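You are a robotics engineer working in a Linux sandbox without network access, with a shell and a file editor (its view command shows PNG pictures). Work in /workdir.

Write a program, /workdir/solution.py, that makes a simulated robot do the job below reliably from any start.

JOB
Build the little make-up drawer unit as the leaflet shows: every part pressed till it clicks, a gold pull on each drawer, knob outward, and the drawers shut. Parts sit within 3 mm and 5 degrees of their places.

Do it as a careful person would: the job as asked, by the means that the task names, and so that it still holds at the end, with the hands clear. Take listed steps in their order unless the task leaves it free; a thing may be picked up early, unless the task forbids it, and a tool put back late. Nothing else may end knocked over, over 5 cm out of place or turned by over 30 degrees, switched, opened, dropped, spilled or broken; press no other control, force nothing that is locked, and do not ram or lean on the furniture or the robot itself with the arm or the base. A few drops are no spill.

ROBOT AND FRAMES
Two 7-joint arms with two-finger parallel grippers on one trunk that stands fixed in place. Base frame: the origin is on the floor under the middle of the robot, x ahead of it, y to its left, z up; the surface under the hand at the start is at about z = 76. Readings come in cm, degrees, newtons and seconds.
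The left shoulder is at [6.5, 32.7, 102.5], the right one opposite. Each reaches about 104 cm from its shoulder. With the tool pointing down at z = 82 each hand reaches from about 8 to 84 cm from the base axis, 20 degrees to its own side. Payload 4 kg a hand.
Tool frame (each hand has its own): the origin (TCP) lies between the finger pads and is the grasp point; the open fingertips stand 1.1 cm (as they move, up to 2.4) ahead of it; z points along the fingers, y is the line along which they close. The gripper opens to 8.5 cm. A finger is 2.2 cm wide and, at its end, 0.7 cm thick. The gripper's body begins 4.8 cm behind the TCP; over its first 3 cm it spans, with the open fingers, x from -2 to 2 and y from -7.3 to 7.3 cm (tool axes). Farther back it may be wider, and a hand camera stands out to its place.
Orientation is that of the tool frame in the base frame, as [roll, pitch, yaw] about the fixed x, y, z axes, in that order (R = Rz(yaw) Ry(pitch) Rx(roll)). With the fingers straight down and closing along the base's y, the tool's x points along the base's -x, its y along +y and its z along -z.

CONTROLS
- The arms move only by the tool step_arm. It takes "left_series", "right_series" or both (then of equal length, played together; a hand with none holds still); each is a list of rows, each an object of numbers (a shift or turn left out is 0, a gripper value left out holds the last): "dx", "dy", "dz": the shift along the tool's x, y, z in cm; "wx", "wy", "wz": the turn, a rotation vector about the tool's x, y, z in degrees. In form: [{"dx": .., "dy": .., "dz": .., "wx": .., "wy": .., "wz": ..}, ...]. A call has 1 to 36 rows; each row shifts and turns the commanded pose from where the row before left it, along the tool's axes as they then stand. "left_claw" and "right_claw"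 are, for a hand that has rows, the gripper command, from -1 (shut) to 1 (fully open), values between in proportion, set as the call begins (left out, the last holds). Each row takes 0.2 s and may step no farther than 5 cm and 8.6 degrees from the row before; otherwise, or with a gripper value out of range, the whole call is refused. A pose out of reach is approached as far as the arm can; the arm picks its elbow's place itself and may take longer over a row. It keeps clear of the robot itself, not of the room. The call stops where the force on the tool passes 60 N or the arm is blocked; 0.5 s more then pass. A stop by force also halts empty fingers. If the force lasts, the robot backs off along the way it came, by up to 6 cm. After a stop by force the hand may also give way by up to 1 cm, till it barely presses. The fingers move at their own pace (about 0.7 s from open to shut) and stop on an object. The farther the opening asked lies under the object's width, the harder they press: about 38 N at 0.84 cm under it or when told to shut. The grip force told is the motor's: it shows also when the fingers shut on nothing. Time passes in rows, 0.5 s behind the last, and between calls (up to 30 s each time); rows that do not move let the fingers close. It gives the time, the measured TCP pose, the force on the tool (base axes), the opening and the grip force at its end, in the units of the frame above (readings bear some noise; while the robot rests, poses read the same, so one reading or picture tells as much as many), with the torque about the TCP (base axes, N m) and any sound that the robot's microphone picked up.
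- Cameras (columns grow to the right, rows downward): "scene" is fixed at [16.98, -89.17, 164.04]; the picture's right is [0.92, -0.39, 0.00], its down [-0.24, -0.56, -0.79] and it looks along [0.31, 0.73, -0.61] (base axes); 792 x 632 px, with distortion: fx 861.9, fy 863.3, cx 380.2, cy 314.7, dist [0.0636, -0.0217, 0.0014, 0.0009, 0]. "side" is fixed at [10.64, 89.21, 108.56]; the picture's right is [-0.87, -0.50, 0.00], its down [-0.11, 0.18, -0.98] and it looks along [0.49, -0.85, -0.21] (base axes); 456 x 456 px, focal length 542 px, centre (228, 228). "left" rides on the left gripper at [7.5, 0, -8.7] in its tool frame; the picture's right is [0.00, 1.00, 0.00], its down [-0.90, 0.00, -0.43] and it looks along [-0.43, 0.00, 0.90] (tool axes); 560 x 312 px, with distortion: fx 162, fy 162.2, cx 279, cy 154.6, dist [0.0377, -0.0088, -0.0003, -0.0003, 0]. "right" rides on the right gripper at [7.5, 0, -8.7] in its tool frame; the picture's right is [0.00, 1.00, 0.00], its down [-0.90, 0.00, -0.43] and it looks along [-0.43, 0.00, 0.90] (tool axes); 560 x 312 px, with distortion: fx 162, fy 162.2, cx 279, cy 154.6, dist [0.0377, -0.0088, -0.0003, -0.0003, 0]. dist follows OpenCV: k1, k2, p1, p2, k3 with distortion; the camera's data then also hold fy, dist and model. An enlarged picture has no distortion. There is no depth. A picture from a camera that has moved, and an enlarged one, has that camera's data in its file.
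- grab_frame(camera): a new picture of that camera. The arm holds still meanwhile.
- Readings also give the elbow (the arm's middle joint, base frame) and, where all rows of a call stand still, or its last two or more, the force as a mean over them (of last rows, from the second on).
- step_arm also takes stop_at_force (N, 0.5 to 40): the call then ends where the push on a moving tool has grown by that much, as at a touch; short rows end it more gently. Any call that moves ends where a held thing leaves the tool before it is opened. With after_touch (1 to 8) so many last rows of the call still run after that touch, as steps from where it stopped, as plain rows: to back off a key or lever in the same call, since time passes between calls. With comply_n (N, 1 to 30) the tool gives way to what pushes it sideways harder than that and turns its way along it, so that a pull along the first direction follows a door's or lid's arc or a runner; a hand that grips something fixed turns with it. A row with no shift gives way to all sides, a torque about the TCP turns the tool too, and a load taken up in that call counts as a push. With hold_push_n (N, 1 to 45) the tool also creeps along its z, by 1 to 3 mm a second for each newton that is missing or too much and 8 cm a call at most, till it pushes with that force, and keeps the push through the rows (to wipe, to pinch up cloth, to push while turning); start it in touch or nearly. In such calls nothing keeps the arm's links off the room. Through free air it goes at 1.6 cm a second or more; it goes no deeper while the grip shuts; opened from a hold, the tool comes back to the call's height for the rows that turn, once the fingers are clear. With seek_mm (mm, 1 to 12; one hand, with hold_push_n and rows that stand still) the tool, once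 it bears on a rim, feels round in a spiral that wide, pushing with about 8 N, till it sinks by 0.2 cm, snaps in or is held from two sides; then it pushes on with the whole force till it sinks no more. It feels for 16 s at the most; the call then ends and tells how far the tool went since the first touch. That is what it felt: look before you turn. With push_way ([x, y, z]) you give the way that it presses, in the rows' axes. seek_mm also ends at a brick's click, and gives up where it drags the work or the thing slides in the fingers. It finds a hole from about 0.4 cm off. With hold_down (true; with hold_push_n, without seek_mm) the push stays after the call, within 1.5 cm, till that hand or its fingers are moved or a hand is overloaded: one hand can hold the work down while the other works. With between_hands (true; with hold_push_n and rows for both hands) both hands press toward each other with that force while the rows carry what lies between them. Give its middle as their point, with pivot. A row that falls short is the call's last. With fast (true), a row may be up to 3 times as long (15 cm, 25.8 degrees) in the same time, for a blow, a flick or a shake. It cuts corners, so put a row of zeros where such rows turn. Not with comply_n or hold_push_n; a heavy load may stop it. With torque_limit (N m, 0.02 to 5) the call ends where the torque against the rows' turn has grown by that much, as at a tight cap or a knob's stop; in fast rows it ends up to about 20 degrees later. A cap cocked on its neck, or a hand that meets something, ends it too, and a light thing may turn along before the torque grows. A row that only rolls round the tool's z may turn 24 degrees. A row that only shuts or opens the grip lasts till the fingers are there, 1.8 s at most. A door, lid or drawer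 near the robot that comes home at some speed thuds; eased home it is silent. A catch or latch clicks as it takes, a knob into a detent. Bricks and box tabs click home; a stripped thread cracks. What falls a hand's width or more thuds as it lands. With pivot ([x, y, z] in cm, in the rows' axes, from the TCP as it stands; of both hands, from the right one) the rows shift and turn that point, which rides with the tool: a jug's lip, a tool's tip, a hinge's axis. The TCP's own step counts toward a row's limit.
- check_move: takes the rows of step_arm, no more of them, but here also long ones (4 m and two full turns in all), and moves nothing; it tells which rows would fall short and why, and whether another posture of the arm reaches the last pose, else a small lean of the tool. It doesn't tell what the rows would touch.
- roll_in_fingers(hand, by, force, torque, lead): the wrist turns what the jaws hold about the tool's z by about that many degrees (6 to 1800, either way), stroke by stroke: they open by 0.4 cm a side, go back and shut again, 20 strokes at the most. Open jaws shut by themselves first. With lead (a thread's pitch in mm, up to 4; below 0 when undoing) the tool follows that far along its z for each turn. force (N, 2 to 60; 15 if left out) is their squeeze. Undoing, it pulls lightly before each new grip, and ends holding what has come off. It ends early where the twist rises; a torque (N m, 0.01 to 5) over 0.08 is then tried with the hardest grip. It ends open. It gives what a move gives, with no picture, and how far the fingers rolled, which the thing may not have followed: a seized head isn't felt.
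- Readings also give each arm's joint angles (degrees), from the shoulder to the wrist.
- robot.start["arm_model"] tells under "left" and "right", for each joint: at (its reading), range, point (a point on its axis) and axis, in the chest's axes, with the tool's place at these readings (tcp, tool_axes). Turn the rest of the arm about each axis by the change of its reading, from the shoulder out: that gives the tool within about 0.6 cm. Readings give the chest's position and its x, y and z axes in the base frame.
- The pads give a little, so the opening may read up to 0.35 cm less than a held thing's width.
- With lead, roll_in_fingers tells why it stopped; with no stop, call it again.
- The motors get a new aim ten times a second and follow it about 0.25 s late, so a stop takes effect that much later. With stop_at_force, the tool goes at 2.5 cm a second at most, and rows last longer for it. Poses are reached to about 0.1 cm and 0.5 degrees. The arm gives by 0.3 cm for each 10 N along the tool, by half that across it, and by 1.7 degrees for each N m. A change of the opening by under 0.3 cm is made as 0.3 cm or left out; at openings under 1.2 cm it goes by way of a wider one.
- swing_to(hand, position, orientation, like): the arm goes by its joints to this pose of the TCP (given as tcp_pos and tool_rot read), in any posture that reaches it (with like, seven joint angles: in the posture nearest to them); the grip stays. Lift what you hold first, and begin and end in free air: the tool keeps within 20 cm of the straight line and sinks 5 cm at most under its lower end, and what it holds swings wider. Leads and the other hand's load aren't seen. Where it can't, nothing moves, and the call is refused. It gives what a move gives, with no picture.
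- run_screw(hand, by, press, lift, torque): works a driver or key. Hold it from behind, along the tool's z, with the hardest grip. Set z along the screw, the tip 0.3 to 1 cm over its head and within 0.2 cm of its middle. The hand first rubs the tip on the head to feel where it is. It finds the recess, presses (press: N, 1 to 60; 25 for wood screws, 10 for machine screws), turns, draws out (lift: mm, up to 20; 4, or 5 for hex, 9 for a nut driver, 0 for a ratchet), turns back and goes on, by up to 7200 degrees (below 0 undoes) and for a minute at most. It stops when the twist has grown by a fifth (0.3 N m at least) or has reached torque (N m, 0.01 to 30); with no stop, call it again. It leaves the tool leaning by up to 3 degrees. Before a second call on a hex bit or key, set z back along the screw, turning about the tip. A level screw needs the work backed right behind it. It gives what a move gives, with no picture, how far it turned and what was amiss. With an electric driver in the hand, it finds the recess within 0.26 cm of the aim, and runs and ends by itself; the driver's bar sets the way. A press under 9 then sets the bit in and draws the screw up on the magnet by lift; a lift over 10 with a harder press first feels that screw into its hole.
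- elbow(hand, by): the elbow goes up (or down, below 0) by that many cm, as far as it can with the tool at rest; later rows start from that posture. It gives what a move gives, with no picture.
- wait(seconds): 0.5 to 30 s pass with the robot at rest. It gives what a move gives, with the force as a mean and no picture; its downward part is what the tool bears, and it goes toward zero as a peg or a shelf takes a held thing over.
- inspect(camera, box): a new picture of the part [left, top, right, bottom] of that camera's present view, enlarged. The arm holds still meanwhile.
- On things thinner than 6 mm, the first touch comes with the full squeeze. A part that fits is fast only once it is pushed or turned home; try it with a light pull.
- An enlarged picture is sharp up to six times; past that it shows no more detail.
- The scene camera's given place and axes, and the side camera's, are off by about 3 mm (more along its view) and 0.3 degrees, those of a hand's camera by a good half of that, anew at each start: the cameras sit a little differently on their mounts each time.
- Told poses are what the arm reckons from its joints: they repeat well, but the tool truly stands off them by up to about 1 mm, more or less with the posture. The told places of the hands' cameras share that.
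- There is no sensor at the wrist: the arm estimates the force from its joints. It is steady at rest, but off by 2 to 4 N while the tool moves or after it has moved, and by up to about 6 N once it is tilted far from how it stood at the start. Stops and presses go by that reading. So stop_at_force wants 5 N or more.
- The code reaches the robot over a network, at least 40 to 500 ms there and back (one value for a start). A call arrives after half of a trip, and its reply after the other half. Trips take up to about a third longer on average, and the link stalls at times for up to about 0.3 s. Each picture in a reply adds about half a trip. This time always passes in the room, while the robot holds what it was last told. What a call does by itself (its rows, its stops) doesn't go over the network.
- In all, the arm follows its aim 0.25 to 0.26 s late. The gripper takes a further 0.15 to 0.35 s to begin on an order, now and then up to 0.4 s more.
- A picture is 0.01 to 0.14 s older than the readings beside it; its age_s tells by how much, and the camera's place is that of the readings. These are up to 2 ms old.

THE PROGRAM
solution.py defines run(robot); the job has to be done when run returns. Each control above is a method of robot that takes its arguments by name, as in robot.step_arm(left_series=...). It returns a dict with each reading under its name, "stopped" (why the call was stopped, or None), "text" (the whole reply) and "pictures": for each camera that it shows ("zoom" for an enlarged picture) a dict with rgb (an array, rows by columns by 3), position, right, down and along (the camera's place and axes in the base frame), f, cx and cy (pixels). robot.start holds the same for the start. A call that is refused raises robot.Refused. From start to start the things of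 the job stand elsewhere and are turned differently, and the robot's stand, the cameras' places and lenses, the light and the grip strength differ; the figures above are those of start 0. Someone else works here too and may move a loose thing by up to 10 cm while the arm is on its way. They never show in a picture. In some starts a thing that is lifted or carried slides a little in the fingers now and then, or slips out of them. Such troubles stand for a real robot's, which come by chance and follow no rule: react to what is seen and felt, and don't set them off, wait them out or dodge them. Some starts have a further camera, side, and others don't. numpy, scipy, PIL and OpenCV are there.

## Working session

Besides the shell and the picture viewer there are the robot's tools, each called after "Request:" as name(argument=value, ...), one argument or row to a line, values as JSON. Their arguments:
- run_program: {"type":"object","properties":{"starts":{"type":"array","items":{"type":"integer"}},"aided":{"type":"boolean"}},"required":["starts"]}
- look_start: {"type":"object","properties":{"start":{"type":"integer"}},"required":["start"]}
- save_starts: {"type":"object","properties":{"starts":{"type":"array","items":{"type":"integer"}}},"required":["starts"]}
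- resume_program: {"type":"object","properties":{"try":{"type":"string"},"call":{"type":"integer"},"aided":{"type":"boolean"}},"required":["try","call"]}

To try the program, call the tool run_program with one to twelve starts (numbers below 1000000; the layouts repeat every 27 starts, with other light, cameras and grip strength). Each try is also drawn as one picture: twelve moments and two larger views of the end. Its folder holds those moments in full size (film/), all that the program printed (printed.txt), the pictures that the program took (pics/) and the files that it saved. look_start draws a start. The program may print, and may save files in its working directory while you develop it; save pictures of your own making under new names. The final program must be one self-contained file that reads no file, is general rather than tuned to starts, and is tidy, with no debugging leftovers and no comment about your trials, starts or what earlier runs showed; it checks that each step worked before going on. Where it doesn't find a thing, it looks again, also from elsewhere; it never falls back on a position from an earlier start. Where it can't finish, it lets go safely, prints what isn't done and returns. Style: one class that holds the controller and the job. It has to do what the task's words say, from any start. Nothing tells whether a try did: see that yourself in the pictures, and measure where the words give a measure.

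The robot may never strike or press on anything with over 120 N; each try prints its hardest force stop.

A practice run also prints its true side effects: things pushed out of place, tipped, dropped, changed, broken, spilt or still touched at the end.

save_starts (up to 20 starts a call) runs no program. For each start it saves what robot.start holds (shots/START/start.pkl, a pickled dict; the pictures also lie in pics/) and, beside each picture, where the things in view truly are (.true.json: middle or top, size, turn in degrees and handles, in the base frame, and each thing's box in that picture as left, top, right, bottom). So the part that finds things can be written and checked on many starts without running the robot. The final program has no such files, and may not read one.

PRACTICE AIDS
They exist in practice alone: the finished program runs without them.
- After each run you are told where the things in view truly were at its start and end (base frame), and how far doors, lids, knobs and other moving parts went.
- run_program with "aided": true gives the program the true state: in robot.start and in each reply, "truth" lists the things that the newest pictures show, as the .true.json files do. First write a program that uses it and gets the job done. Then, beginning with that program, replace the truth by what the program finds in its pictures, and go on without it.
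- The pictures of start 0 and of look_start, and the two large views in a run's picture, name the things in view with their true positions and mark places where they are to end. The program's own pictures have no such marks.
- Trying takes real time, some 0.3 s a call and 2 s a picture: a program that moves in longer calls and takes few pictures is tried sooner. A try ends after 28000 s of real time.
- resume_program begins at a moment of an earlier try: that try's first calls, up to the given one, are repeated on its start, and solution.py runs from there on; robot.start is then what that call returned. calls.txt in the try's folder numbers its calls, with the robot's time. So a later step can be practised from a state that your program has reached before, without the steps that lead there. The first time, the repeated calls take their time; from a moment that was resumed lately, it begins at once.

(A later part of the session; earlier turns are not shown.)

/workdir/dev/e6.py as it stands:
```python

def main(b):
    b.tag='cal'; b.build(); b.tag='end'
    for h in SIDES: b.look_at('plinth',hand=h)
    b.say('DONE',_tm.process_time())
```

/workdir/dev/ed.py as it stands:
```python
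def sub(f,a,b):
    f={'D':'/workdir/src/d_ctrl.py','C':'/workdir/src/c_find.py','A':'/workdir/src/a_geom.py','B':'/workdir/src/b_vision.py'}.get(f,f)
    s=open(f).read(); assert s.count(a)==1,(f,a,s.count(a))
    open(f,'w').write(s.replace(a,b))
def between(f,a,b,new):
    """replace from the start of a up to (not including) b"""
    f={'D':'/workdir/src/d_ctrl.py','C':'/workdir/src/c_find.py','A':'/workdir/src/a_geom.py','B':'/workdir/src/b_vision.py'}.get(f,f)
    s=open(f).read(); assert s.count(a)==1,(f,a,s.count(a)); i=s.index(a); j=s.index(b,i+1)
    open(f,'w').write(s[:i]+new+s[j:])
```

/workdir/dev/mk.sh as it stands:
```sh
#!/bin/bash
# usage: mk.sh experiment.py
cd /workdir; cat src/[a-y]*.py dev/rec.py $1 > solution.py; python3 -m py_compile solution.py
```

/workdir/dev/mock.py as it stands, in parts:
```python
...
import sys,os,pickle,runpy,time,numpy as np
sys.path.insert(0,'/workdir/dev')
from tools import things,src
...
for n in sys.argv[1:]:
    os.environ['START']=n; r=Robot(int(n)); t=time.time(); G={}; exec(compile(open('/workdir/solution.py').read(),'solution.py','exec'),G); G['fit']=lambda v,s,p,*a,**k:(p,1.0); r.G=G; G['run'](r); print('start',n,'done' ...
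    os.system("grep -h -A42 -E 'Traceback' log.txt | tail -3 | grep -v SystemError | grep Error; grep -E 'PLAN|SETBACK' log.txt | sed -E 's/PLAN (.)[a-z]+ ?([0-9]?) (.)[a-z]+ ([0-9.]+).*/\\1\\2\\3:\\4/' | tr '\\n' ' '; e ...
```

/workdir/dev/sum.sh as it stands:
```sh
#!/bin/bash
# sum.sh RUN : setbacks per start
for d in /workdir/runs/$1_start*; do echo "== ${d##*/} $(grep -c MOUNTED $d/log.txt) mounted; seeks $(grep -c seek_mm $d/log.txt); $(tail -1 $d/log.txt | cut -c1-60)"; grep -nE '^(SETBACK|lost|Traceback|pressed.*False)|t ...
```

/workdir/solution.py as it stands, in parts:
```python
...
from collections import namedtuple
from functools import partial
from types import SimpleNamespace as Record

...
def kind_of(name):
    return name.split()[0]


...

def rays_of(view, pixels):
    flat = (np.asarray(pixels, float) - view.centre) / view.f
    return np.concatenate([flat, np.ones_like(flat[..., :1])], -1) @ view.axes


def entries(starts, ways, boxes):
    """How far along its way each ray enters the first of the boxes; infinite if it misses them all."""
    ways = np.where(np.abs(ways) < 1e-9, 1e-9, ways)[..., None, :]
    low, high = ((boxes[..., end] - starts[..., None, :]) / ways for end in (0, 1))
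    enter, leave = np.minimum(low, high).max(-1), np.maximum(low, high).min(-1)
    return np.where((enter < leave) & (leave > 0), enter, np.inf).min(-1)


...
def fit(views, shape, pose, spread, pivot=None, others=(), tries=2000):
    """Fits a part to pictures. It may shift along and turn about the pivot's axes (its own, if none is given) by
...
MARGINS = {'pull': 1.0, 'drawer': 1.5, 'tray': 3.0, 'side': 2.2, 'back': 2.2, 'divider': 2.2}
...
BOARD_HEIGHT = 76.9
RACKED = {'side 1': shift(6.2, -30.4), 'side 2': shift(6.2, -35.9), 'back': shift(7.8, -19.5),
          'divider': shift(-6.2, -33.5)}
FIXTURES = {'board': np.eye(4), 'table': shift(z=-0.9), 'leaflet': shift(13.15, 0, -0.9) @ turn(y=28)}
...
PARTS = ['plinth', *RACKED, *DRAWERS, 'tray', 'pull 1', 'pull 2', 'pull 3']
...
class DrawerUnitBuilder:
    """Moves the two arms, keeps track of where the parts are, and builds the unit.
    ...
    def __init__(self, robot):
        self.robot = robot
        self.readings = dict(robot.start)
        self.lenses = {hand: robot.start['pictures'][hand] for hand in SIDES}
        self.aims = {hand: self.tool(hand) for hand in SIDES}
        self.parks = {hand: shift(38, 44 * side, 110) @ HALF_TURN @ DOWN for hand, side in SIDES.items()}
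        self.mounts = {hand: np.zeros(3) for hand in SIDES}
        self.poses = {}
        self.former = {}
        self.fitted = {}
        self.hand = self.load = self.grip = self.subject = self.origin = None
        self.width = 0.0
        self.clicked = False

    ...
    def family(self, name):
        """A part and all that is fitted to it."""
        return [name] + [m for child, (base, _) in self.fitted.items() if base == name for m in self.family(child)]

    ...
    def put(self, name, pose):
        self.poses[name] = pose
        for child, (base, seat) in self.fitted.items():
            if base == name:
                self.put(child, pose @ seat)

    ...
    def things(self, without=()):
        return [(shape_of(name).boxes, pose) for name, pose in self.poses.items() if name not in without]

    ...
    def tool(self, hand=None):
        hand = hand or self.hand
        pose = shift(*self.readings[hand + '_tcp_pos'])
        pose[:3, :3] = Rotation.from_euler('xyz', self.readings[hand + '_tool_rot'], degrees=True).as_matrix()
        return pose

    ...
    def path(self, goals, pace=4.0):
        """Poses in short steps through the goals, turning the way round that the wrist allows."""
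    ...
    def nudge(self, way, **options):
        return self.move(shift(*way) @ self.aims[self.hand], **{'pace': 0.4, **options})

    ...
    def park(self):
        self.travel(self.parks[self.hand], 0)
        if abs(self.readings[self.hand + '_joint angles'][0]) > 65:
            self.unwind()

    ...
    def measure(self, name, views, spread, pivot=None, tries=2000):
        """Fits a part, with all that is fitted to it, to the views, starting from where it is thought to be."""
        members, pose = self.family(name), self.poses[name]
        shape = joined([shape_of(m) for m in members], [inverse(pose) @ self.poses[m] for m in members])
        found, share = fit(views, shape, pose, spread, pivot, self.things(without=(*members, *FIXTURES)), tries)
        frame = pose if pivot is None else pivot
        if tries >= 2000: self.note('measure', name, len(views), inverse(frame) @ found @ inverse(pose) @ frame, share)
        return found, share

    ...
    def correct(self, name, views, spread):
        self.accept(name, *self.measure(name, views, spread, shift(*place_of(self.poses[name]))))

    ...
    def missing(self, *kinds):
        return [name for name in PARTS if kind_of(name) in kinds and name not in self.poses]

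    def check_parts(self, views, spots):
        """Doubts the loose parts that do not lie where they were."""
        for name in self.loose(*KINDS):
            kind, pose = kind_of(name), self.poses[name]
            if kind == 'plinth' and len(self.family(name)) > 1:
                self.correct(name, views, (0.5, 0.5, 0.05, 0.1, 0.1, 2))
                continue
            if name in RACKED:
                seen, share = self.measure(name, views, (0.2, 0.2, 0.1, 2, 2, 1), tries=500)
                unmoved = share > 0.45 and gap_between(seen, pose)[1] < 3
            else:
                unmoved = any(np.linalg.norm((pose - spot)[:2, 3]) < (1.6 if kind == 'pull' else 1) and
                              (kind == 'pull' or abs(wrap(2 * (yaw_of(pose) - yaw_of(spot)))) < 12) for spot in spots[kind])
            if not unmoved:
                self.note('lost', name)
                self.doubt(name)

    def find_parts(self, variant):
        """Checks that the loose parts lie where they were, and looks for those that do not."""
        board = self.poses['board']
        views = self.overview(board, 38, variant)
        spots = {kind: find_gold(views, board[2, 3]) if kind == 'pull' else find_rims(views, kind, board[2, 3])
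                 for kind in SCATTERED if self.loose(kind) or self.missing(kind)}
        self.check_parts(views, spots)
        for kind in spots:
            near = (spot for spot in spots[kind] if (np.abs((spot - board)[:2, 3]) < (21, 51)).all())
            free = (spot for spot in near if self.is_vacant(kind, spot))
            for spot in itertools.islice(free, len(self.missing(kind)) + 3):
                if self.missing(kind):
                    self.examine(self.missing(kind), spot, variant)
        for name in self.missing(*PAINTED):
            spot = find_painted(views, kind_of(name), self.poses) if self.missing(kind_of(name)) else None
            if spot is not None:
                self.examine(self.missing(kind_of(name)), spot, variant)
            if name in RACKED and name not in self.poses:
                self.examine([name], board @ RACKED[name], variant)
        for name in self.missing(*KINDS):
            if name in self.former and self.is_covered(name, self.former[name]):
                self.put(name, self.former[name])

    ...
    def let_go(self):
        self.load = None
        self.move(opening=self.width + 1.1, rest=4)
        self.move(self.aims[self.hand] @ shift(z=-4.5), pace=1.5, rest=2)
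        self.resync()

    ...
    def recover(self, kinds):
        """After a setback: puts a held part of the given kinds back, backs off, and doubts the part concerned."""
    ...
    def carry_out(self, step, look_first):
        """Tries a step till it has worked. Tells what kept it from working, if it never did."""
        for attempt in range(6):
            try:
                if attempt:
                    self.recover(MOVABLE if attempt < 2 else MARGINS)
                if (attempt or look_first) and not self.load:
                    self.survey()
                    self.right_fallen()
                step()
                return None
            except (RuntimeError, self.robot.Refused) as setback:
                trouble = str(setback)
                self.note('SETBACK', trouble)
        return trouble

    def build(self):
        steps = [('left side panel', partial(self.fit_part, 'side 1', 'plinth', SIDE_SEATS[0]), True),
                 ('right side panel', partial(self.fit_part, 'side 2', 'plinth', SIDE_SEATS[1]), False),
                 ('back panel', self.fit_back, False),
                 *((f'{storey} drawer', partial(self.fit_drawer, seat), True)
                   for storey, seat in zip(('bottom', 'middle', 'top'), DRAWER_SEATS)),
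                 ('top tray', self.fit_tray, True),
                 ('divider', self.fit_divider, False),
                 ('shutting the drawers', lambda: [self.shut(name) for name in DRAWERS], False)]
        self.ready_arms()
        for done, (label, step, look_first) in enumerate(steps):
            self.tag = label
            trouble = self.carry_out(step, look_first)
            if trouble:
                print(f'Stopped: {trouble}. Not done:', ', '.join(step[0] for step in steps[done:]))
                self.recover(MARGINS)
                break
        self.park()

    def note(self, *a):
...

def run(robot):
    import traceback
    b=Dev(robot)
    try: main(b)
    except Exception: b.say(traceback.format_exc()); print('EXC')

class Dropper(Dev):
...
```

```bash
cd /workdir && cat dev/ed.py && cat > /tmp/p.py <<'EOF'
import sys; sys.path.insert(0,'/workdir/dev')
from ed import *
between('B',"def rays_of(","def entries(","")
sub('D',"""        return [name for name in PARTS if kind_of(name) in kinds and name not in self.poses]""",
"""        return [name for name in PARTS if kind_of(name) in kinds and name not in {*self.poses, *self.fitted}]""")
sub('D',"""            if kind == 'plinth' and len(self.family(name)) > 1:
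                self.correct(name, views, (0.5, 0.5, 0.05, 0.1, 0.1, 2))
                continue
            if name in RACKED:
""","""            if kind == 'plinth' and len(self.family(name)) > 1:
                self.poses[name], share = self.measure(name, views, (0.5, 0.5, 0.05, 0.1, 0.1, 2))
                unmoved = share > 0.42
            elif name in RACKED:
""")
sub('D',"""                self.poses[name], share = self.measure(name, views, (0.5, 0.5, 0.05, 0.1, 0.1, 2))
                unmoved = share > 0.42
""","""                seen, share = self.measure(name, views, (0.5, 0.5, 0.05, 0.1, 0.1, 2))
                unmoved = share > 0.42
                self.put(name, seen)
""")
sub('D',"""        self.check_parts(views, spots)
""","""        self.check_parts(views, spots)
        if 'plinth' in self.former:
            spots['plinth'].insert(0, self.former['plinth'])
""")
sub('D',"""    def build(self):
""","""    def give_up(self):
        \"\"\"Puts down what is held, if need be just where it is.\"\"\"
        with suppress(*self.setbacks):
            self.recover(MARGINS)
        with suppress(*self.setbacks):
            if self.load:
                self.nudge([0, 0, BOARD_HEIGHT - self.tool()[2, 3]], stop_at_force=8)
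                self.let_go()

    def build(self):
""")
sub('D',"""                self.recover(MARGINS)
                break
        self.park()
""","""                self.give_up()
                break
        with suppress(*self.setbacks):
            self.park()
""")
sub('D',"except (RuntimeError, self.robot.Refused) as setback:","except self.setbacks as setback:")
sub('D',"""        self.readings = dict(robot.start)
""","""        self.setbacks = RuntimeError, KeyError, robot.Refused
        self.readings = dict(robot.start)
""")
sub('A',"from functools import partial\n","from contextlib import suppress\nfrom functools import partial\n")
EOF
python3 /tmp/p.py
cat > dev/final.py <<'EOF'
import re,glob,sys
s=''.join(open(f).read() for f in sorted(glob.glob('/workdir/src/[a-y]*.py')))
s=re.sub(r"\n    def note\(self, \*a\):\n        pass\n?","",s)
s=re.sub(r"^ *(if tries >= 2000: )?self\.note\(.*\n","",s,flags=re.M)
s=re.sub(r"^ *self\.tag = .*\n","",s,flags=re.M)
s=s.replace("        found, share = fit(views, shape, pose, spread, pivot, self.things(without=(*members, *FIXTURES)), tries)\n        frame = pose if pivot is None else pivot\n        return found, share\n","        return fit(views, shape, pose, spread, pivot, self.things(without=(*members, *FIXTURES)), tries)\n")
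s=s.replace("for done, (label, step, look_first)","for done, (_, step, look_first)")
s=re.sub(r"\n+(# -{60,} )",lambda m:"\n\n\n"+m.group(1),s)
s=s.rstrip()+"\n\n\ndef run(robot):\n    DrawerUnitBuilder(robot).build()\n"
assert 'note' not in s and 'self.tag' not in s
open('/workdir/solution.py','w').write(s); compile(s,'solution.py','exec')
print(len(s.splitlines()),'lines; long:',[i+1 for i,l in enumerate(s.splitlines()) if len(l)>120])
EOF
python3 dev/final.py; python3 -m pyflakes solution.py 2>&1 | head; cp solution.py dev/final_v1.py; bash dev/mk.sh dev/e6.py
```

```text
def sub(f,a,b):
    f={'D':'/workdir/src/d_ctrl.py','C':'/workdir/src/c_find.py','A':'/workdir/src/a_geom.py','B':'/workdir/src/b_vision.py'}.get(f,f)
    s=open(f).read(); assert s.count(a)==1,(f,a,s.count(a))
    open(f,'w').write(s.replace(a,b))
def between(f,a,b,new):
    """replace from the start of a up to (not including) b"""
    f={'D':'/workdir/src/d_ctrl.py','C':'/workdir/src/c_find.py','A':'/workdir/src/a_geom.py','B':'/workdir/src/b_vision.py'}.get(f,f)
    s=open(f).read(); assert s.count(a)==1,(f,a,s.count(a)); i=s.index(a); j=s.index(b,i+1)
    open(f,'w').write(s[:i]+new+s[j:])
1648 lines; long: [558, 612, 851, 1103, 1221, 1441]
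python3.13: No module named pyflakes
```

Request:
run_program(
  starts=[8,24,71,73,74,76,79,80],
  aided=true,
)

```text
start 8: the program ran to its end; ended at 828 s after 503 calls; force stops 0; side effects: none; picture: runs/024_start8/film.png
truly, at the start (base frame, cm): pink drawer middle [47.1, -0.3, 78.4], turned -108.0 degrees; pink drawer middle [61.0, 19.1, 78.4], turned -95.0 degrees; pink drawer middle [62.5, 33.3, 78.4], turned -56.0 degrees; ribbed side panel middle [62.7, -32.4, 83.0], turned -90.0 degrees; ribbed side panel middle [62.7, -37.9, 83.0], turned -90.0 degrees; plain back panel middle [64.3, -21.5, 83.0], turned -90.0 degrees; cream top tray middle [51.1, -21.5, 79.5], turned -90.0 degrees; divider middle [50.3, -35.5, 78.6], turned -90.0 degrees; gold drawer pull middle [46.8, 19.7, 77.7], turned -147.0 degrees; gold drawer pull middle [52.5, 30.2, 77.7], turned -177.0 degrees; gold drawer pull middle [46.4, 24.6, 77.7], turned 166.0 degrees; drawer kit board middle [56.5, -2.0, 77.2], turned -90.0 degrees; cream plinth middle [62.6, -2.0, 77.7], turned -90.0 degrees; drawer kit leaflet middle [79.3, -2.0, 89.3], turned -90.0 degrees
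truly, at the end (base frame, cm): pink drawer middle [62.3, -1.7, 80.0], turned -90.0 degrees; pink drawer middle [62.3, -1.7, 83.5], turned -90.0 degrees; pink drawer middle [62.3, -1.7, 87.0], turned -90.0 degrees; ribbed side panel middle [62.1, 4.0, 83.6], turned -90.0 degrees; ribbed side panel middle [62.1, -7.5, 83.6], turned -90.0 degrees; plain back panel middle [67.3, -1.7, 83.6], turned -90.0 degrees; cream top tray middle [62.7, -1.7, 91.3], turned -90.0 degrees; divider middle [62.7, -1.7, 91.8], turned -90.0 degrees; gold drawer pull middle [57.1, -1.7, 80.7], turned -90.0 degrees; gold drawer pull middle [57.1, -1.7, 87.7], turned -90.0 degrees; gold drawer pull middle [57.1, -1.7, 84.2], turned -90.0 degrees

start 24: the program ran to its end; ended at 940 s after 523 calls; force stops 0; side effects: none; picture: runs/024_start24/film.png
truly, at the start (base frame, cm): pink drawer middle [47.6, 0.4, 78.4], turned -10.0 degrees; pink drawer middle [61.6, 11.9, 78.4], turned -87.0 degrees; pink drawer middle [63.9, 33.0, 78.4], turned -108.0 degrees; ribbed side panel middle [62.7, -37.4, 83.0], turned -90.0 degrees; ribbed side panel middle [62.7, -42.9, 83.0], turned -90.0 degrees; plain back panel middle [64.3, -26.5, 83.0], turned -90.0 degrees; cream top tray middle [53.9, -21.2, 79.5], turned -2.0 degrees; divider middle [50.3, -40.5, 78.6], turned -90.0 degrees; gold drawer pull middle [45.3, 31.7, 77.7], turned 135.0 degrees; gold drawer pull middle [42.2, 16.7, 77.1], turned -82.0 degrees; gold drawer pull middle [48.1, -11.9, 77.7], turned 30.0 degrees; cream plinth middle [62.6, -7.0, 77.7], turned -90.0 degrees; drawer kit board middle [56.5, -7.0, 77.2], turned -90.0 degrees
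truly, at the end (base frame, cm): pink drawer middle [62.3, -6.7, 80.0], turned -89.0 degrees; pink drawer middle [62.3, -6.9, 83.5], turned -89.0 degrees; pink drawer middle [62.3, -6.8, 87.0], turned -89.0 degrees; ribbed side panel middle [62.0, -1.1, 83.6], turned -89.0 degrees; ribbed side panel middle [62.2, -12.6, 83.6], turned -89.0 degrees; plain back panel middle [67.2, -6.7, 83.6], turned -89.0 degrees; cream top tray middle [62.7, -6.8, 91.3], turned -89.0 degrees; divider middle [62.7, -6.8, 91.8], turned -89.0 degrees; gold drawer pull middle [57.1, -6.8, 80.7], turned -89.0 degrees; gold drawer pull middle [57.1, -6.9, 87.7], turned -89.0 degrees; gold drawer pull middle [57.1, -7.0, 84.2], turned -89.0 degrees

start 71: the program ran to its end; ended at 834 s after 529 calls; force stops 0; side effects: none; picture: runs/024_start71/film.png
truly, at the start (base frame, cm): pink drawer middle [55.4, -13.2, 78.4], turned -83.0 degrees; pink drawer middle [62.0, 2.6, 78.4], turned -13.0 degrees; pink drawer middle [67.9, 24.2, 78.4], turned 22.0 degrees; ribbed side panel middle [67.7, -42.4, 83.0], turned -90.0 degrees; ribbed side panel middle [67.7, -47.9, 83.0], turned -90.0 degrees; plain back panel middle [69.3, -31.5, 83.0], turned -90.0 degrees; cream top tray middle [59.3, -29.1, 79.5], turned 175.0 degrees; divider middle [55.3, -45.5, 78.6], turned -90.0 degrees; gold drawer pull middle [49.3, 28.6, 77.5], turned 42.0 degrees; gold drawer pull middle [54.7, 26.4, 77.7], turned -143.0 degrees; gold drawer pull middle [68.0, 14.9, 77.7], turned -138.0 degrees; drawer kit board middle [61.5, -12.0, 77.2], turned -90.0 degrees; cream plinth middle [67.6, -12.0, 77.7], turned -90.0 degrees
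truly, at the end (base frame, cm): pink drawer middle [67.2, -11.9, 80.0], turned -90.0 degrees; pink drawer middle [67.2, -11.8, 83.5], turned -90.0 degrees; pink drawer middle [67.2, -11.9, 87.0], turned -90.0 degrees; ribbed side panel middle [67.0, -6.1, 83.6], turned -90.0 degrees; ribbed side panel middle [67.0, -17.6, 83.6], turned -89.0 degrees; plain back panel middle [72.1, -11.8, 83.6], turned -90.0 degrees; cream top tray middle [67.6, -11.8, 91.3], turned -90.0 degrees; divider middle [67.6, -11.8, 91.8], turned -90.0 degrees; gold drawer pull middle [62.0, -11.9, 87.7], turned -89.0 degrees; gold drawer pull middle [62.0, -11.9, 80.7], turned -89.0 degrees; gold drawer pull middle [62.0, -11.9, 84.2], turned -89.0 degrees

start 73: the program ran to its end; ended at 985 s after 589 calls; force stops 0; side effects: none; picture: runs/024_start73/film.png
truly, at the start (base frame, cm): pink drawer middle [55.1, 10.5, 78.4], turned -90.0 degrees; pink drawer middle [67.9, 10.5, 78.4], turned -90.0 degrees; pink drawer middle [66.3, 30.5, 78.4], turned -156.0 degrees; ribbed side panel middle [67.7, -37.4, 83.0], turned -90.0 degrees; ribbed side panel middle [67.7, -42.9, 83.0], turned -90.0 degrees; plain back panel middle [69.3, -26.5, 83.0], turned -90.0 degrees; cream top tray middle [56.1, -26.5, 79.5], turned -90.0 degrees; divider middle [55.3, -40.5, 78.6], turned -90.0 degrees; gold drawer pull middle [51.4, 18.7, 77.7], turned -92.0 degrees; gold drawer pull middle [57.0, -3.5, 77.7], turned -161.0 degrees; gold drawer pull middle [52.8, -11.9, 77.7], turned 4.0 degrees; drawer kit board middle [61.5, -7.0, 77.2], turned -90.0 degrees; cream plinth middle [67.6, -7.0, 77.7], turned -90.0 degrees
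truly, at the end (base frame, cm): pink drawer middle [67.4, -6.6, 80.0], turned -90.0 degrees; pink drawer middle [67.4, -6.7, 83.5], turned -90.0 degrees; pink drawer middle [67.4, -6.7, 87.0], turned -90.0 degrees; ribbed side panel middle [67.2, -0.9, 83.6], turned -90.0 degrees; ribbed side panel middle [67.2, -12.4, 83.6], turned -90.0 degrees; plain back panel middle [72.4, -6.6, 83.6], turned -90.0 degrees; cream top tray middle [67.8, -6.6, 91.3], turned -90.0 degrees; divider middle [67.8, -6.6, 91.8], turned -90.0 degrees; gold drawer pull middle [62.2, -6.7, 87.7], turned -90.0 degrees; gold drawer pull middle [62.2, -6.6, 80.7], turned -90.0 degrees; gold drawer pull middle [62.2, -6.7, 84.2], turned -90.0 degrees

start 74: the program ran to its end; ended at 984 s after 546 calls; force stops 0; side effects: none; picture: runs/024_start74/film.png
truly, at the start (base frame, cm): pink drawer middle [58.5, 10.6, 78.4], turned -15.0 degrees; pink drawer middle [72.9, 15.5, 78.4], turned -90.0 degrees; pink drawer middle [72.9, 30.0, 78.4], turned -90.0 degrees; ribbed side panel middle [72.7, -32.4, 83.0], turned -90.0 degrees; ribbed side panel middle [72.7, -37.9, 83.0], turned -90.0 degrees; plain back panel middle [74.3, -21.5, 83.0], turned -90.0 degrees; cream top tray middle [61.1, -21.5, 79.5], turned -90.0 degrees; divider middle [60.3, -35.5, 78.6], turned -90.0 degrees; gold drawer pull middle [54.5, 32.0, 77.7], turned 49.0 degrees; gold drawer pull middle [65.2, 35.2, 77.7], turned -52.0 degrees; gold drawer pull middle [61.6, 25.2, 77.7], turned -114.0 degrees; drawer kit board middle [66.5, -2.0, 77.2], turned -90.0 degrees; cream plinth middle [72.6, -2.0, 77.7], turned -90.0 degrees
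truly, at the end (base frame, cm): pink drawer middle [72.2, -1.9, 83.5], turned -88.0 degrees; pink drawer middle [73.2, 15.7, 78.4], turned -88.0 degrees; pink drawer middle [72.2, -1.8, 80.0], turned -88.0 degrees; ribbed side panel middle [71.9, 3.9, 83.6], turned -88.0 degrees; ribbed side panel middle [72.2, -7.5, 83.6], turned -88.0 degrees; plain back panel middle [77.2, -1.7, 83.6], turned -88.0 degrees; cream top tray middle [61.1, -21.5, 79.5], turned -90.0 degrees; divider middle [60.3, -35.5, 78.6], turned -90.0 degrees; gold drawer pull middle [67.1, -2.0, 84.2], turned -89.0 degrees; gold drawer pull middle [67.0, -2.0, 80.7], turned -89.0 degrees; gold drawer pull middle [62.1, 16.2, 78.0], turned 0.0 degrees
Stopped: a pull does not click that way up. Not done: top drawer, top tray, divider, shutting the drawers

start 76: the program ran to its end; ended at 606 s after 285 calls; force stops 0; side effects: none; picture: runs/024_start76/film.png
truly, at the start (base frame, cm): pink drawer middle [60.1, 10.5, 78.4], turned -90.0 degrees; pink drawer middle [72.9, 10.5, 78.4], turned -90.0 degrees; pink drawer middle [71.9, 26.9, 78.4], turned 157.0 degrees; ribbed side panel middle [72.7, -37.4, 83.0], turned -90.0 degrees; ribbed side panel middle [72.7, -42.9, 83.0], turned -90.0 degrees; plain back panel middle [74.3, -26.5, 83.0], turned -90.0 degrees; cream top tray middle [62.2, -25.4, 79.5], turned 67.0 degrees; divider middle [60.3, -40.5, 78.6], turned -90.0 degrees; gold drawer pull middle [61.4, 1.0, 77.7], turned 30.0 degrees; gold drawer pull middle [61.9, 26.5, 77.7], turned 0.0 degrees; gold drawer pull middle [61.7, -7.7, 77.7], turned -44.0 degrees; drawer kit board middle [66.5, -7.0, 77.2], turned -90.0 degrees; cream plinth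 middle [72.6, -7.0, 77.7], turned -90.0 degrees
truly, at the end (base frame, cm): pink drawer middle [55.2, 13.7, 78.4], turned -108.0 degrees; pink drawer middle [71.1, 18.7, 78.4], turned -103.0 degrees; pink drawer middle [71.9, 28.9, 78.4], turned 167.0 degrees; ribbed side panel middle [60.0, 9.2, 83.6], turned -18.0 degrees; ribbed side panel middle [71.0, 5.8, 83.6], turned -17.0 degrees; plain back panel middle [67.7, -16.6, 79.4], turned 89.0 degrees; cream top tray middle [62.2, -25.0, 79.5], turned 65.0 degrees; divider middle [60.3, -40.5, 78.6], turned -90.0 degrees; gold drawer pull middle [61.4, 1.0, 77.7], turned 30.0 degrees; gold drawer pull middle [61.9, 26.5, 77.7], turned 0.0 degrees; gold drawer pull middle [61.7, -7.7, 77.7], turned -44.0 degrees; cream plinth middle [65.7, 8.1, 77.7], turned -18.0 degrees
Stopped: the drawer cannot be taken. Not done: back panel, bottom drawer, middle drawer, top drawer, top tray, divider, shutting the drawers

start 79: the program ran to its end; ended at 789 s after 508 calls; force stops 0; side effects: none; picture: runs/024_start79/film.png
truly, at the start (base frame, cm): pink drawer middle [52.4, -6.7, 78.4], turned 174.0 degrees; pink drawer middle [67.9, 5.5, 78.4], turned -90.0 degrees; pink drawer middle [69.1, 25.0, 78.4], turned 24.0 degrees; ribbed side panel middle [67.7, -42.4, 83.0], turned -90.0 degrees; ribbed side panel middle [67.7, -47.9, 83.0], turned -90.0 degrees; plain back panel middle [69.3, -31.5, 83.0], turned -90.0 degrees; cream top tray middle [56.1, -31.5, 79.5], turned -90.0 degrees; divider middle [55.3, -45.5, 78.6], turned -90.0 degrees; gold drawer pull middle [54.8, 3.6, 77.7], turned -144.0 degrees; gold drawer pull middle [69.0, 13.7, 77.7], turned 178.0 degrees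; gold drawer pull middle [52.8, 25.9, 77.7], turned 175.0 degrees; drawer kit board middle [61.5, -12.0, 77.2], turned -90.0 degrees
truly, at the end (base frame, cm): pink drawer middle [67.5, -11.7, 80.0], turned -89.0 degrees; pink drawer middle [67.5, -11.7, 83.5], turned -89.0 degrees; pink drawer middle [67.5, -11.6, 87.0], turned -89.0 degrees; ribbed side panel middle [67.1, -5.9, 83.6], turned -89.0 degrees; ribbed side panel middle [67.4, -17.4, 83.6], turned -88.0 degrees; plain back panel middle [72.4, -11.5, 83.6], turned -89.0 degrees; cream top tray middle [67.9, -11.6, 91.3], turned -89.0 degrees; divider middle [67.9, -11.6, 91.8], turned -89.0 degrees; gold drawer pull middle [62.3, -11.8, 84.2], turned -89.0 degrees; gold drawer pull middle [62.3, -11.7, 87.7], turned -88.0 degrees; gold drawer pull middle [62.3, -11.8, 80.7], turned -89.0 degrees

start 80: the program ran to its end; ended at 825 s after 528 calls; force stops 0; side effects: none; picture: runs/024_start80/film.png
truly, at the start (base frame, cm): pink drawer middle [60.1, 15.5, 78.4], turned -90.0 degrees; pink drawer middle [72.9, 15.5, 78.4], turned -90.0 degrees; pink drawer middle [68.4, 31.0, 78.4], turned -72.0 degrees; ribbed side panel middle [72.7, -32.3, 83.0], turned -90.0 degrees; ribbed side panel middle [72.7, -37.8, 83.0], turned -90.0 degrees; plain back panel middle [74.3, -21.5, 83.0], turned -90.0 degrees; cream top tray middle [61.9, -17.4, 79.5], turned -170.0 degrees; divider middle [60.3, -35.5, 78.6], turned -90.0 degrees; gold drawer pull middle [63.3, 5.1, 77.7], turned 130.0 degrees; gold drawer pull middle [55.5, 7.2, 77.7], turned -71.0 degrees; gold drawer pull middle [52.9, 36.3, 77.2], turned -87.0 degrees; drawer kit board middle [66.5, -2.0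, 77.2], turned -90.0 degrees; cream plinth middle [72.6, -2.0, 77.7], turned -90.0 degrees
truly, at the end (base frame, cm): pink drawer middle [72.3, -1.8, 87.0], turned -89.0 degrees; pink drawer middle [72.3, -1.7, 83.5], turned -89.0 degrees; pink drawer middle [72.3, -1.7, 80.0], turned -89.0 degrees; ribbed side panel middle [71.9, 4.0, 83.6], turned -88.0 degrees; ribbed side panel middle [72.3, -7.5, 83.6], turned -88.0 degrees; plain back panel middle [77.3, -1.6, 83.6], turned -89.0 degrees; cream top tray middle [72.7, -1.7, 91.3], turned -88.0 degrees; divider middle [72.7, -1.7, 91.8], turned -88.0 degrees; gold drawer pull middle [67.1, -1.9, 80.7], turned -89.0 degrees; gold drawer pull middle [67.1, -1.9, 84.2], turned -89.0 degrees; gold drawer pull middle [67.1, -1.9, 87.7], turned -89.0 degrees
```

```bash
cd /workdir && bash dev/sum.sh 024; d=runs/024_start76; n=$(grep -n 'PLAN back' $d/log.txt | head -1 | cut -d: -f1); sed -n "$n,+75p" $d/log.txt | sed -E 's/ q=\[[^]]*\]//' | cut -c1-210
```

```text
== 024_start24 8 mounted; seeks 0; DONE 60.63
== 024_start71 8 mounted; seeks 0; DONE 60.48
237:SETBACK the drawer is not where it was
== 024_start73 8 mounted; seeks 0; DONE 91.37
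238:SETBACK the drawer is not where it was
553:SETBACK the pull is not where it was
591:SETBACK the fingers missed the pull
== 024_start74 5 mounted; seeks 3; DONE 88.11
503:  #343 l t=539.1 n=19  stopped in row 17 (left hand): the held thing left the tool; the commanded pose is 
504:SETBACK the pull slipped out of the fingers
561:pressed [-4.2  1.1 22.8] False
564:SETBACK a pull does not click that way up
592:SETBACK the pull is not where it was
619:SETBACK the left hand was stopped on its way (out of reach)
679:pressed [-4.6  0.7 18.2] False
682:SETBACK a pull does not click that way up
759:pressed [-4.7  0.  19.8] False
762:SETBACK a pull does not click that way up
== 024_start76 2 mounted; seeks 0; DONE 95.1
187:SETBACK the plinth is not where it was
193:SETBACK the plinth is not where it was
210:lost plinth
211:lost drawer 3
212:lost drawer 2
213:lost drawer 1
278:SETBACK the plinth is not where it was
285:  #207 l t=402.7 n=4 {'left_claw': -0.6235294117647059}  ['heard: thud']
298:lost plinth
299:lost drawer 3
300:lost drawer 2
351:SETBACK the drawer cannot be taken
364:SETBACK the drawer cannot be taken
377:SETBACK the drawer cannot be taken
== 024_start79 8 mounted; seeks 2; DONE 53.13
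91:  #75 r t=151.1 n=5  stopped in row 5 (right hand): the held thing left the tool; the commanded pose is now
92:SETBACK the side slipped out of the fingers
== 024_start8 8 mounted; seeks 1; DONE 50.5
140:  #107 r t=210.6 n=35  stopped in row 15 (right hand): the held thing left the tool; the commanded pose is
141:SETBACK the side slipped out of the fingers
== 024_start80 8 mounted; seeks 0; DONE 66.95
507:SETBACK the right hand finds no free way
PLAN back right 8.54 0.9 [ -0.    -0.06  12.38 -97.52 -97.52 -45.48]
  #127 r t=222.2 n=21 {'right_claw': -0.45882352941176474} p=[74.27, -29.98, 92.05] r=[180.0, -49.8, 90.0] F=[1.3, -1.0, 0.2] w=2.28  
  #128 view 50 r back panel
measure back 1 [-0.05  0.02  0.03  0.11 -0.06 -0.2 ] 0.77272725
  #129 r t=225.2 n=7 {'stop_at_force': 12} p=[74.18, -26.48, 89.21] r=[180.0, -49.8, 90.0] F=[-0.5, -0.9, 0.8] w=2.28  
  #130 r t=227.2 n=5 {'right_claw': -1.0} p=[74.26, -26.5, 89.23] r=[179.3, -49.8, 90.6] F=[2.4, -1.3, 1.7] w=0.52  
  #131 r t=228.9 n=5  p=[74.19, -26.52, 91.82] r=[180.0, -49.8, 90.0] F=[-0.3, 0.3, -1.8] w=0.48  
  #132 r t=234.2 n=19  p=[76.56, -21.14, 93.96] r=[179.9, -49.5, 90.7] F=[-2.7, -0.4, -1.6] w=0.48  
  #133 r t=236.8 n=10  p=[77.52, -6.9, 93.9] r=[179.6, -49.4, 90.8] F=[0.6, -1.0, -0.8] w=0.48  
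  #134 view 51 r back panel
  #135 view 52 r back panel
measure plinth 2 [ 0.8   0.16  0.01 -0.05  0.19  0.05] 0.22817676
SETBACK the plinth is not where it was
  #136 r t=242.2 n=22  p=[76.57, -21.2, 93.83] r=[-179.5, -49.5, 90.6] F=[-3.1, -0.5, -0.9] w=0.48  
  #137 r t=244.9 n=10  p=[77.44, -6.95, 93.81] r=[-179.5, -49.3, 90.6] F=[-2.4, -0.5, -1.5] w=0.48  
  #138 view 53 r back panel
  #139 view 54 r back panel
measure plinth 2 [ 0.57  0.32  0.02 -0.06  0.18 -0.38] 0.1914634
SETBACK the plinth is not where it was
  #140 r t=251.0 n=25  p=[74.31, -26.42, 92.1] r=[-179.5, -49.9, 89.9] F=[0.0, -0.9, -0.9] w=0.48  
  #141 view 55 r back panel
measure back 1 [-0.01 -0.    0.04  0.01 -0.06 -0.01] 0.6857817
  #142 r t=253.1 n=9 {'stop_at_force': 10} p=[74.33, -26.47, 90.81] r=[-179.6, -50.0, 89.8] F=[-1.2, 0.0, 0.3] w=0.48 stopped in row 6 (right hand): the force on the tool changed by as much as was asked; the co
  #143 r t=254.9 n=4 {'right_claw': -0.6235294117647059} p=[74.33, -26.47, 90.81] r=[-179.6, -50.0, 89.8] F=[-1.2, 0.1, -0.8] w=1.6  
  #144 r t=256.7 n=6  p=[74.29, -29.89, 93.68] r=[-179.6, -50.0, 89.9] F=[-2.0, 0.7, -2.6] w=1.6  
  #145 r t=261.6 n=21  p=[57.46, -17.01, 107.73] r=[-179.8, -15.3, 0.1] F=[1.9, -1.6, -0.4] w=1.6  
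  #146 view 56 r back panel
  #147 r t=264.4 n=10  p=[57.45, -38.04, 107.62] r=[-179.8, -15.3, 0.1] F=[0.3, -0.6, -0.2] w=1.6  
  #148 view 57 r back panel
  #149 r t=268.9 n=16 {'right_claw': -1.0} p=[42.51, -45.01, 105.52] r=[-172.6, 18.8, -68.6] F=[0.2, -0.1, 0.5] w=0.0  
  #150 l t=272.7 n=16  p=[57.49, 2.98, 107.6] r=[-179.9, -15.0, 0.4] F=[0.3, 0.6, -1.8] w=0.0  
  #151 view 58 l back panel
  #152 l t=275.6 n=10  p=[57.4, 23.98, 107.63] r=[-179.9, -15.0, 0.4] F=[0.2, 0.7, -1.5] w=0.0  
  #153 view 59 l back panel
measure plinth 4 [-0.62 -0.05 -0.    0.01  0.01  0.48] 0.07058206
lost plinth
lost drawer 3
lost drawer 2
lost drawer 1
  #154 l t=282.4 n=14  p=[59.92, -13.03, 98.84] r=[-179.9, -15.0, 0.4] F=[-0.3, 0.0, -1.3] w=0.0  
  #155 view 60 l back panel
  #156 l t=285.0 n=8  p=[65.92, -1.06, 98.91] r=[-179.9, -15.0, 0.4] F=[0.2, 1.0, -1.4] w=0.0  
  #157 view 61 l back panel
examined plinth [71.84 -7.11 76.75 -0.13  0.1   1.27] [ 73.1   -6.48  76.77   4.27  -7.99 -90.18] 0.21349984
  #158 l t=288.0 n=6  p=[59.12, -3.36, 98.87] r=[-179.9, -15.0, 0.4] F=[0.7, 0.9, -0.8] w=0.0  
  #159 view 62 l back panel
  #160 l t=290.4 n=8  p=[65.07, 8.63, 98.82] r=[-179.9, -15.0, 0.4] F=[-0.8, 0.0, -0.9] w=0.0  
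  #161 view 63 l back panel
examined plinth [71.    2.6  76.67  0.    0.   36.  ] [70.96  2.72 76.82 -0.12  0.53 36.79] 0.7818781
  #162 l t=294.1 n=9  p=[47.09, 5.33, 98.9] r=[-179.9, -15.0, 0.4] F=[1.4, 0.7, -1.1] w=0.0  
  #163 view 64 l back panel
  #164 l t=296.5 n=8  p=[53.03, 17.37, 98.89] r=[-179.9, -15.0, 0.4] F=[1.3, 0.9, -0.8] w=0.0  
  #165 view 65 l back panel
examined drawer 3 [59.   11.4  76.67  0.    0.    0.  ] [59.03 11.45 76.72 -0.1   0.96 -0.72] 0.86132526
notch 3.08 0.44
  #166 l t=299.0 n=7  p=[59.02, 11.19, 98.81] r=[-179.9, -15.0, 0.4] F=[0.4, 0.8, -0.3] w=0.0  
  #167 view 66 l back panel
  #168 l t=301.4 n=8  p=[64.98, 23.26, 98.83] r=[-179.9, -15.0, 0.4] F=[0.7, 1.5, -0.6] w=0.0  
  #169 view 67 l back panel
examined drawer 2 [71.   17.2  76.67  0.    0.   -3.  ] [71.08 17.14 76.72  0.12  0.83 -3.43] 0.77394015
notch 3.15 0.18
  #170 l t=303.9 n=6  p=[59.46, 22.02, 98.81] r=[-179.9, -15.0, 0.4] F=[0.2, 0.2, -0.8] w=0.0  
  #171 view 68 l back panel
  #172 l t=306.4 n=8  p=[65.39, 34.05, 98.81] r=[-179.9, -15.0, 0.4] F=[-0.9, -0.1, 0.3] w=0.0  
  #173 view 69 l back panel
examined drawer 1 [71.4  28.   76.67  0.    0.   75.  ] [  71.64   28.23   76.69    0.17   -0.31 -105.46] 0.82534915
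notch 3.45 0.05
  #174 l t=312.2 n=16 {'left_claw': -1.0} p=[42.4, 30.88, 105.68] r=[173.0, 18.5, 69.2] F=[0.1, -0.2, -1.1] w=0.0  
  #175 r t=316.0 n=16  p=[62.94, -33.03, 98.86] r=[-180.0, -15.1, -0.1] F=[0.1, 1.4, 2.4] w=0.0  
  #176 view 70 r back panel
  #177 r t=318.4 n=8  p=[68.95, -21.09, 98.91] r=[-180.0, -15.1, -0.2] F=[-1.0, 0.2, 0.4] w=0.0  
  #178 view 71 r back panel
examined back [ 78.67 -31.93  73.53 -51.48 -29.04 -79.4 ] [ 79.56 -32.2   75.91 -52.83 -50.63 -77.07] 0.3135725
  #179 r t=321.1 n=8  p=[62.18, -32.42, 98.88] r=[-180.0, -15.1, -0.2] F=[1.2, -1.3, 0.0] w=0.0  
  #180 view 72 r back panel
  #181 r t=323.5 n=8  p=[68.28, -20.47, 98.83] r=[-180.0, -15.1, -0.2] F=[0.6, 0.7, 0.0] w=0.0  
```

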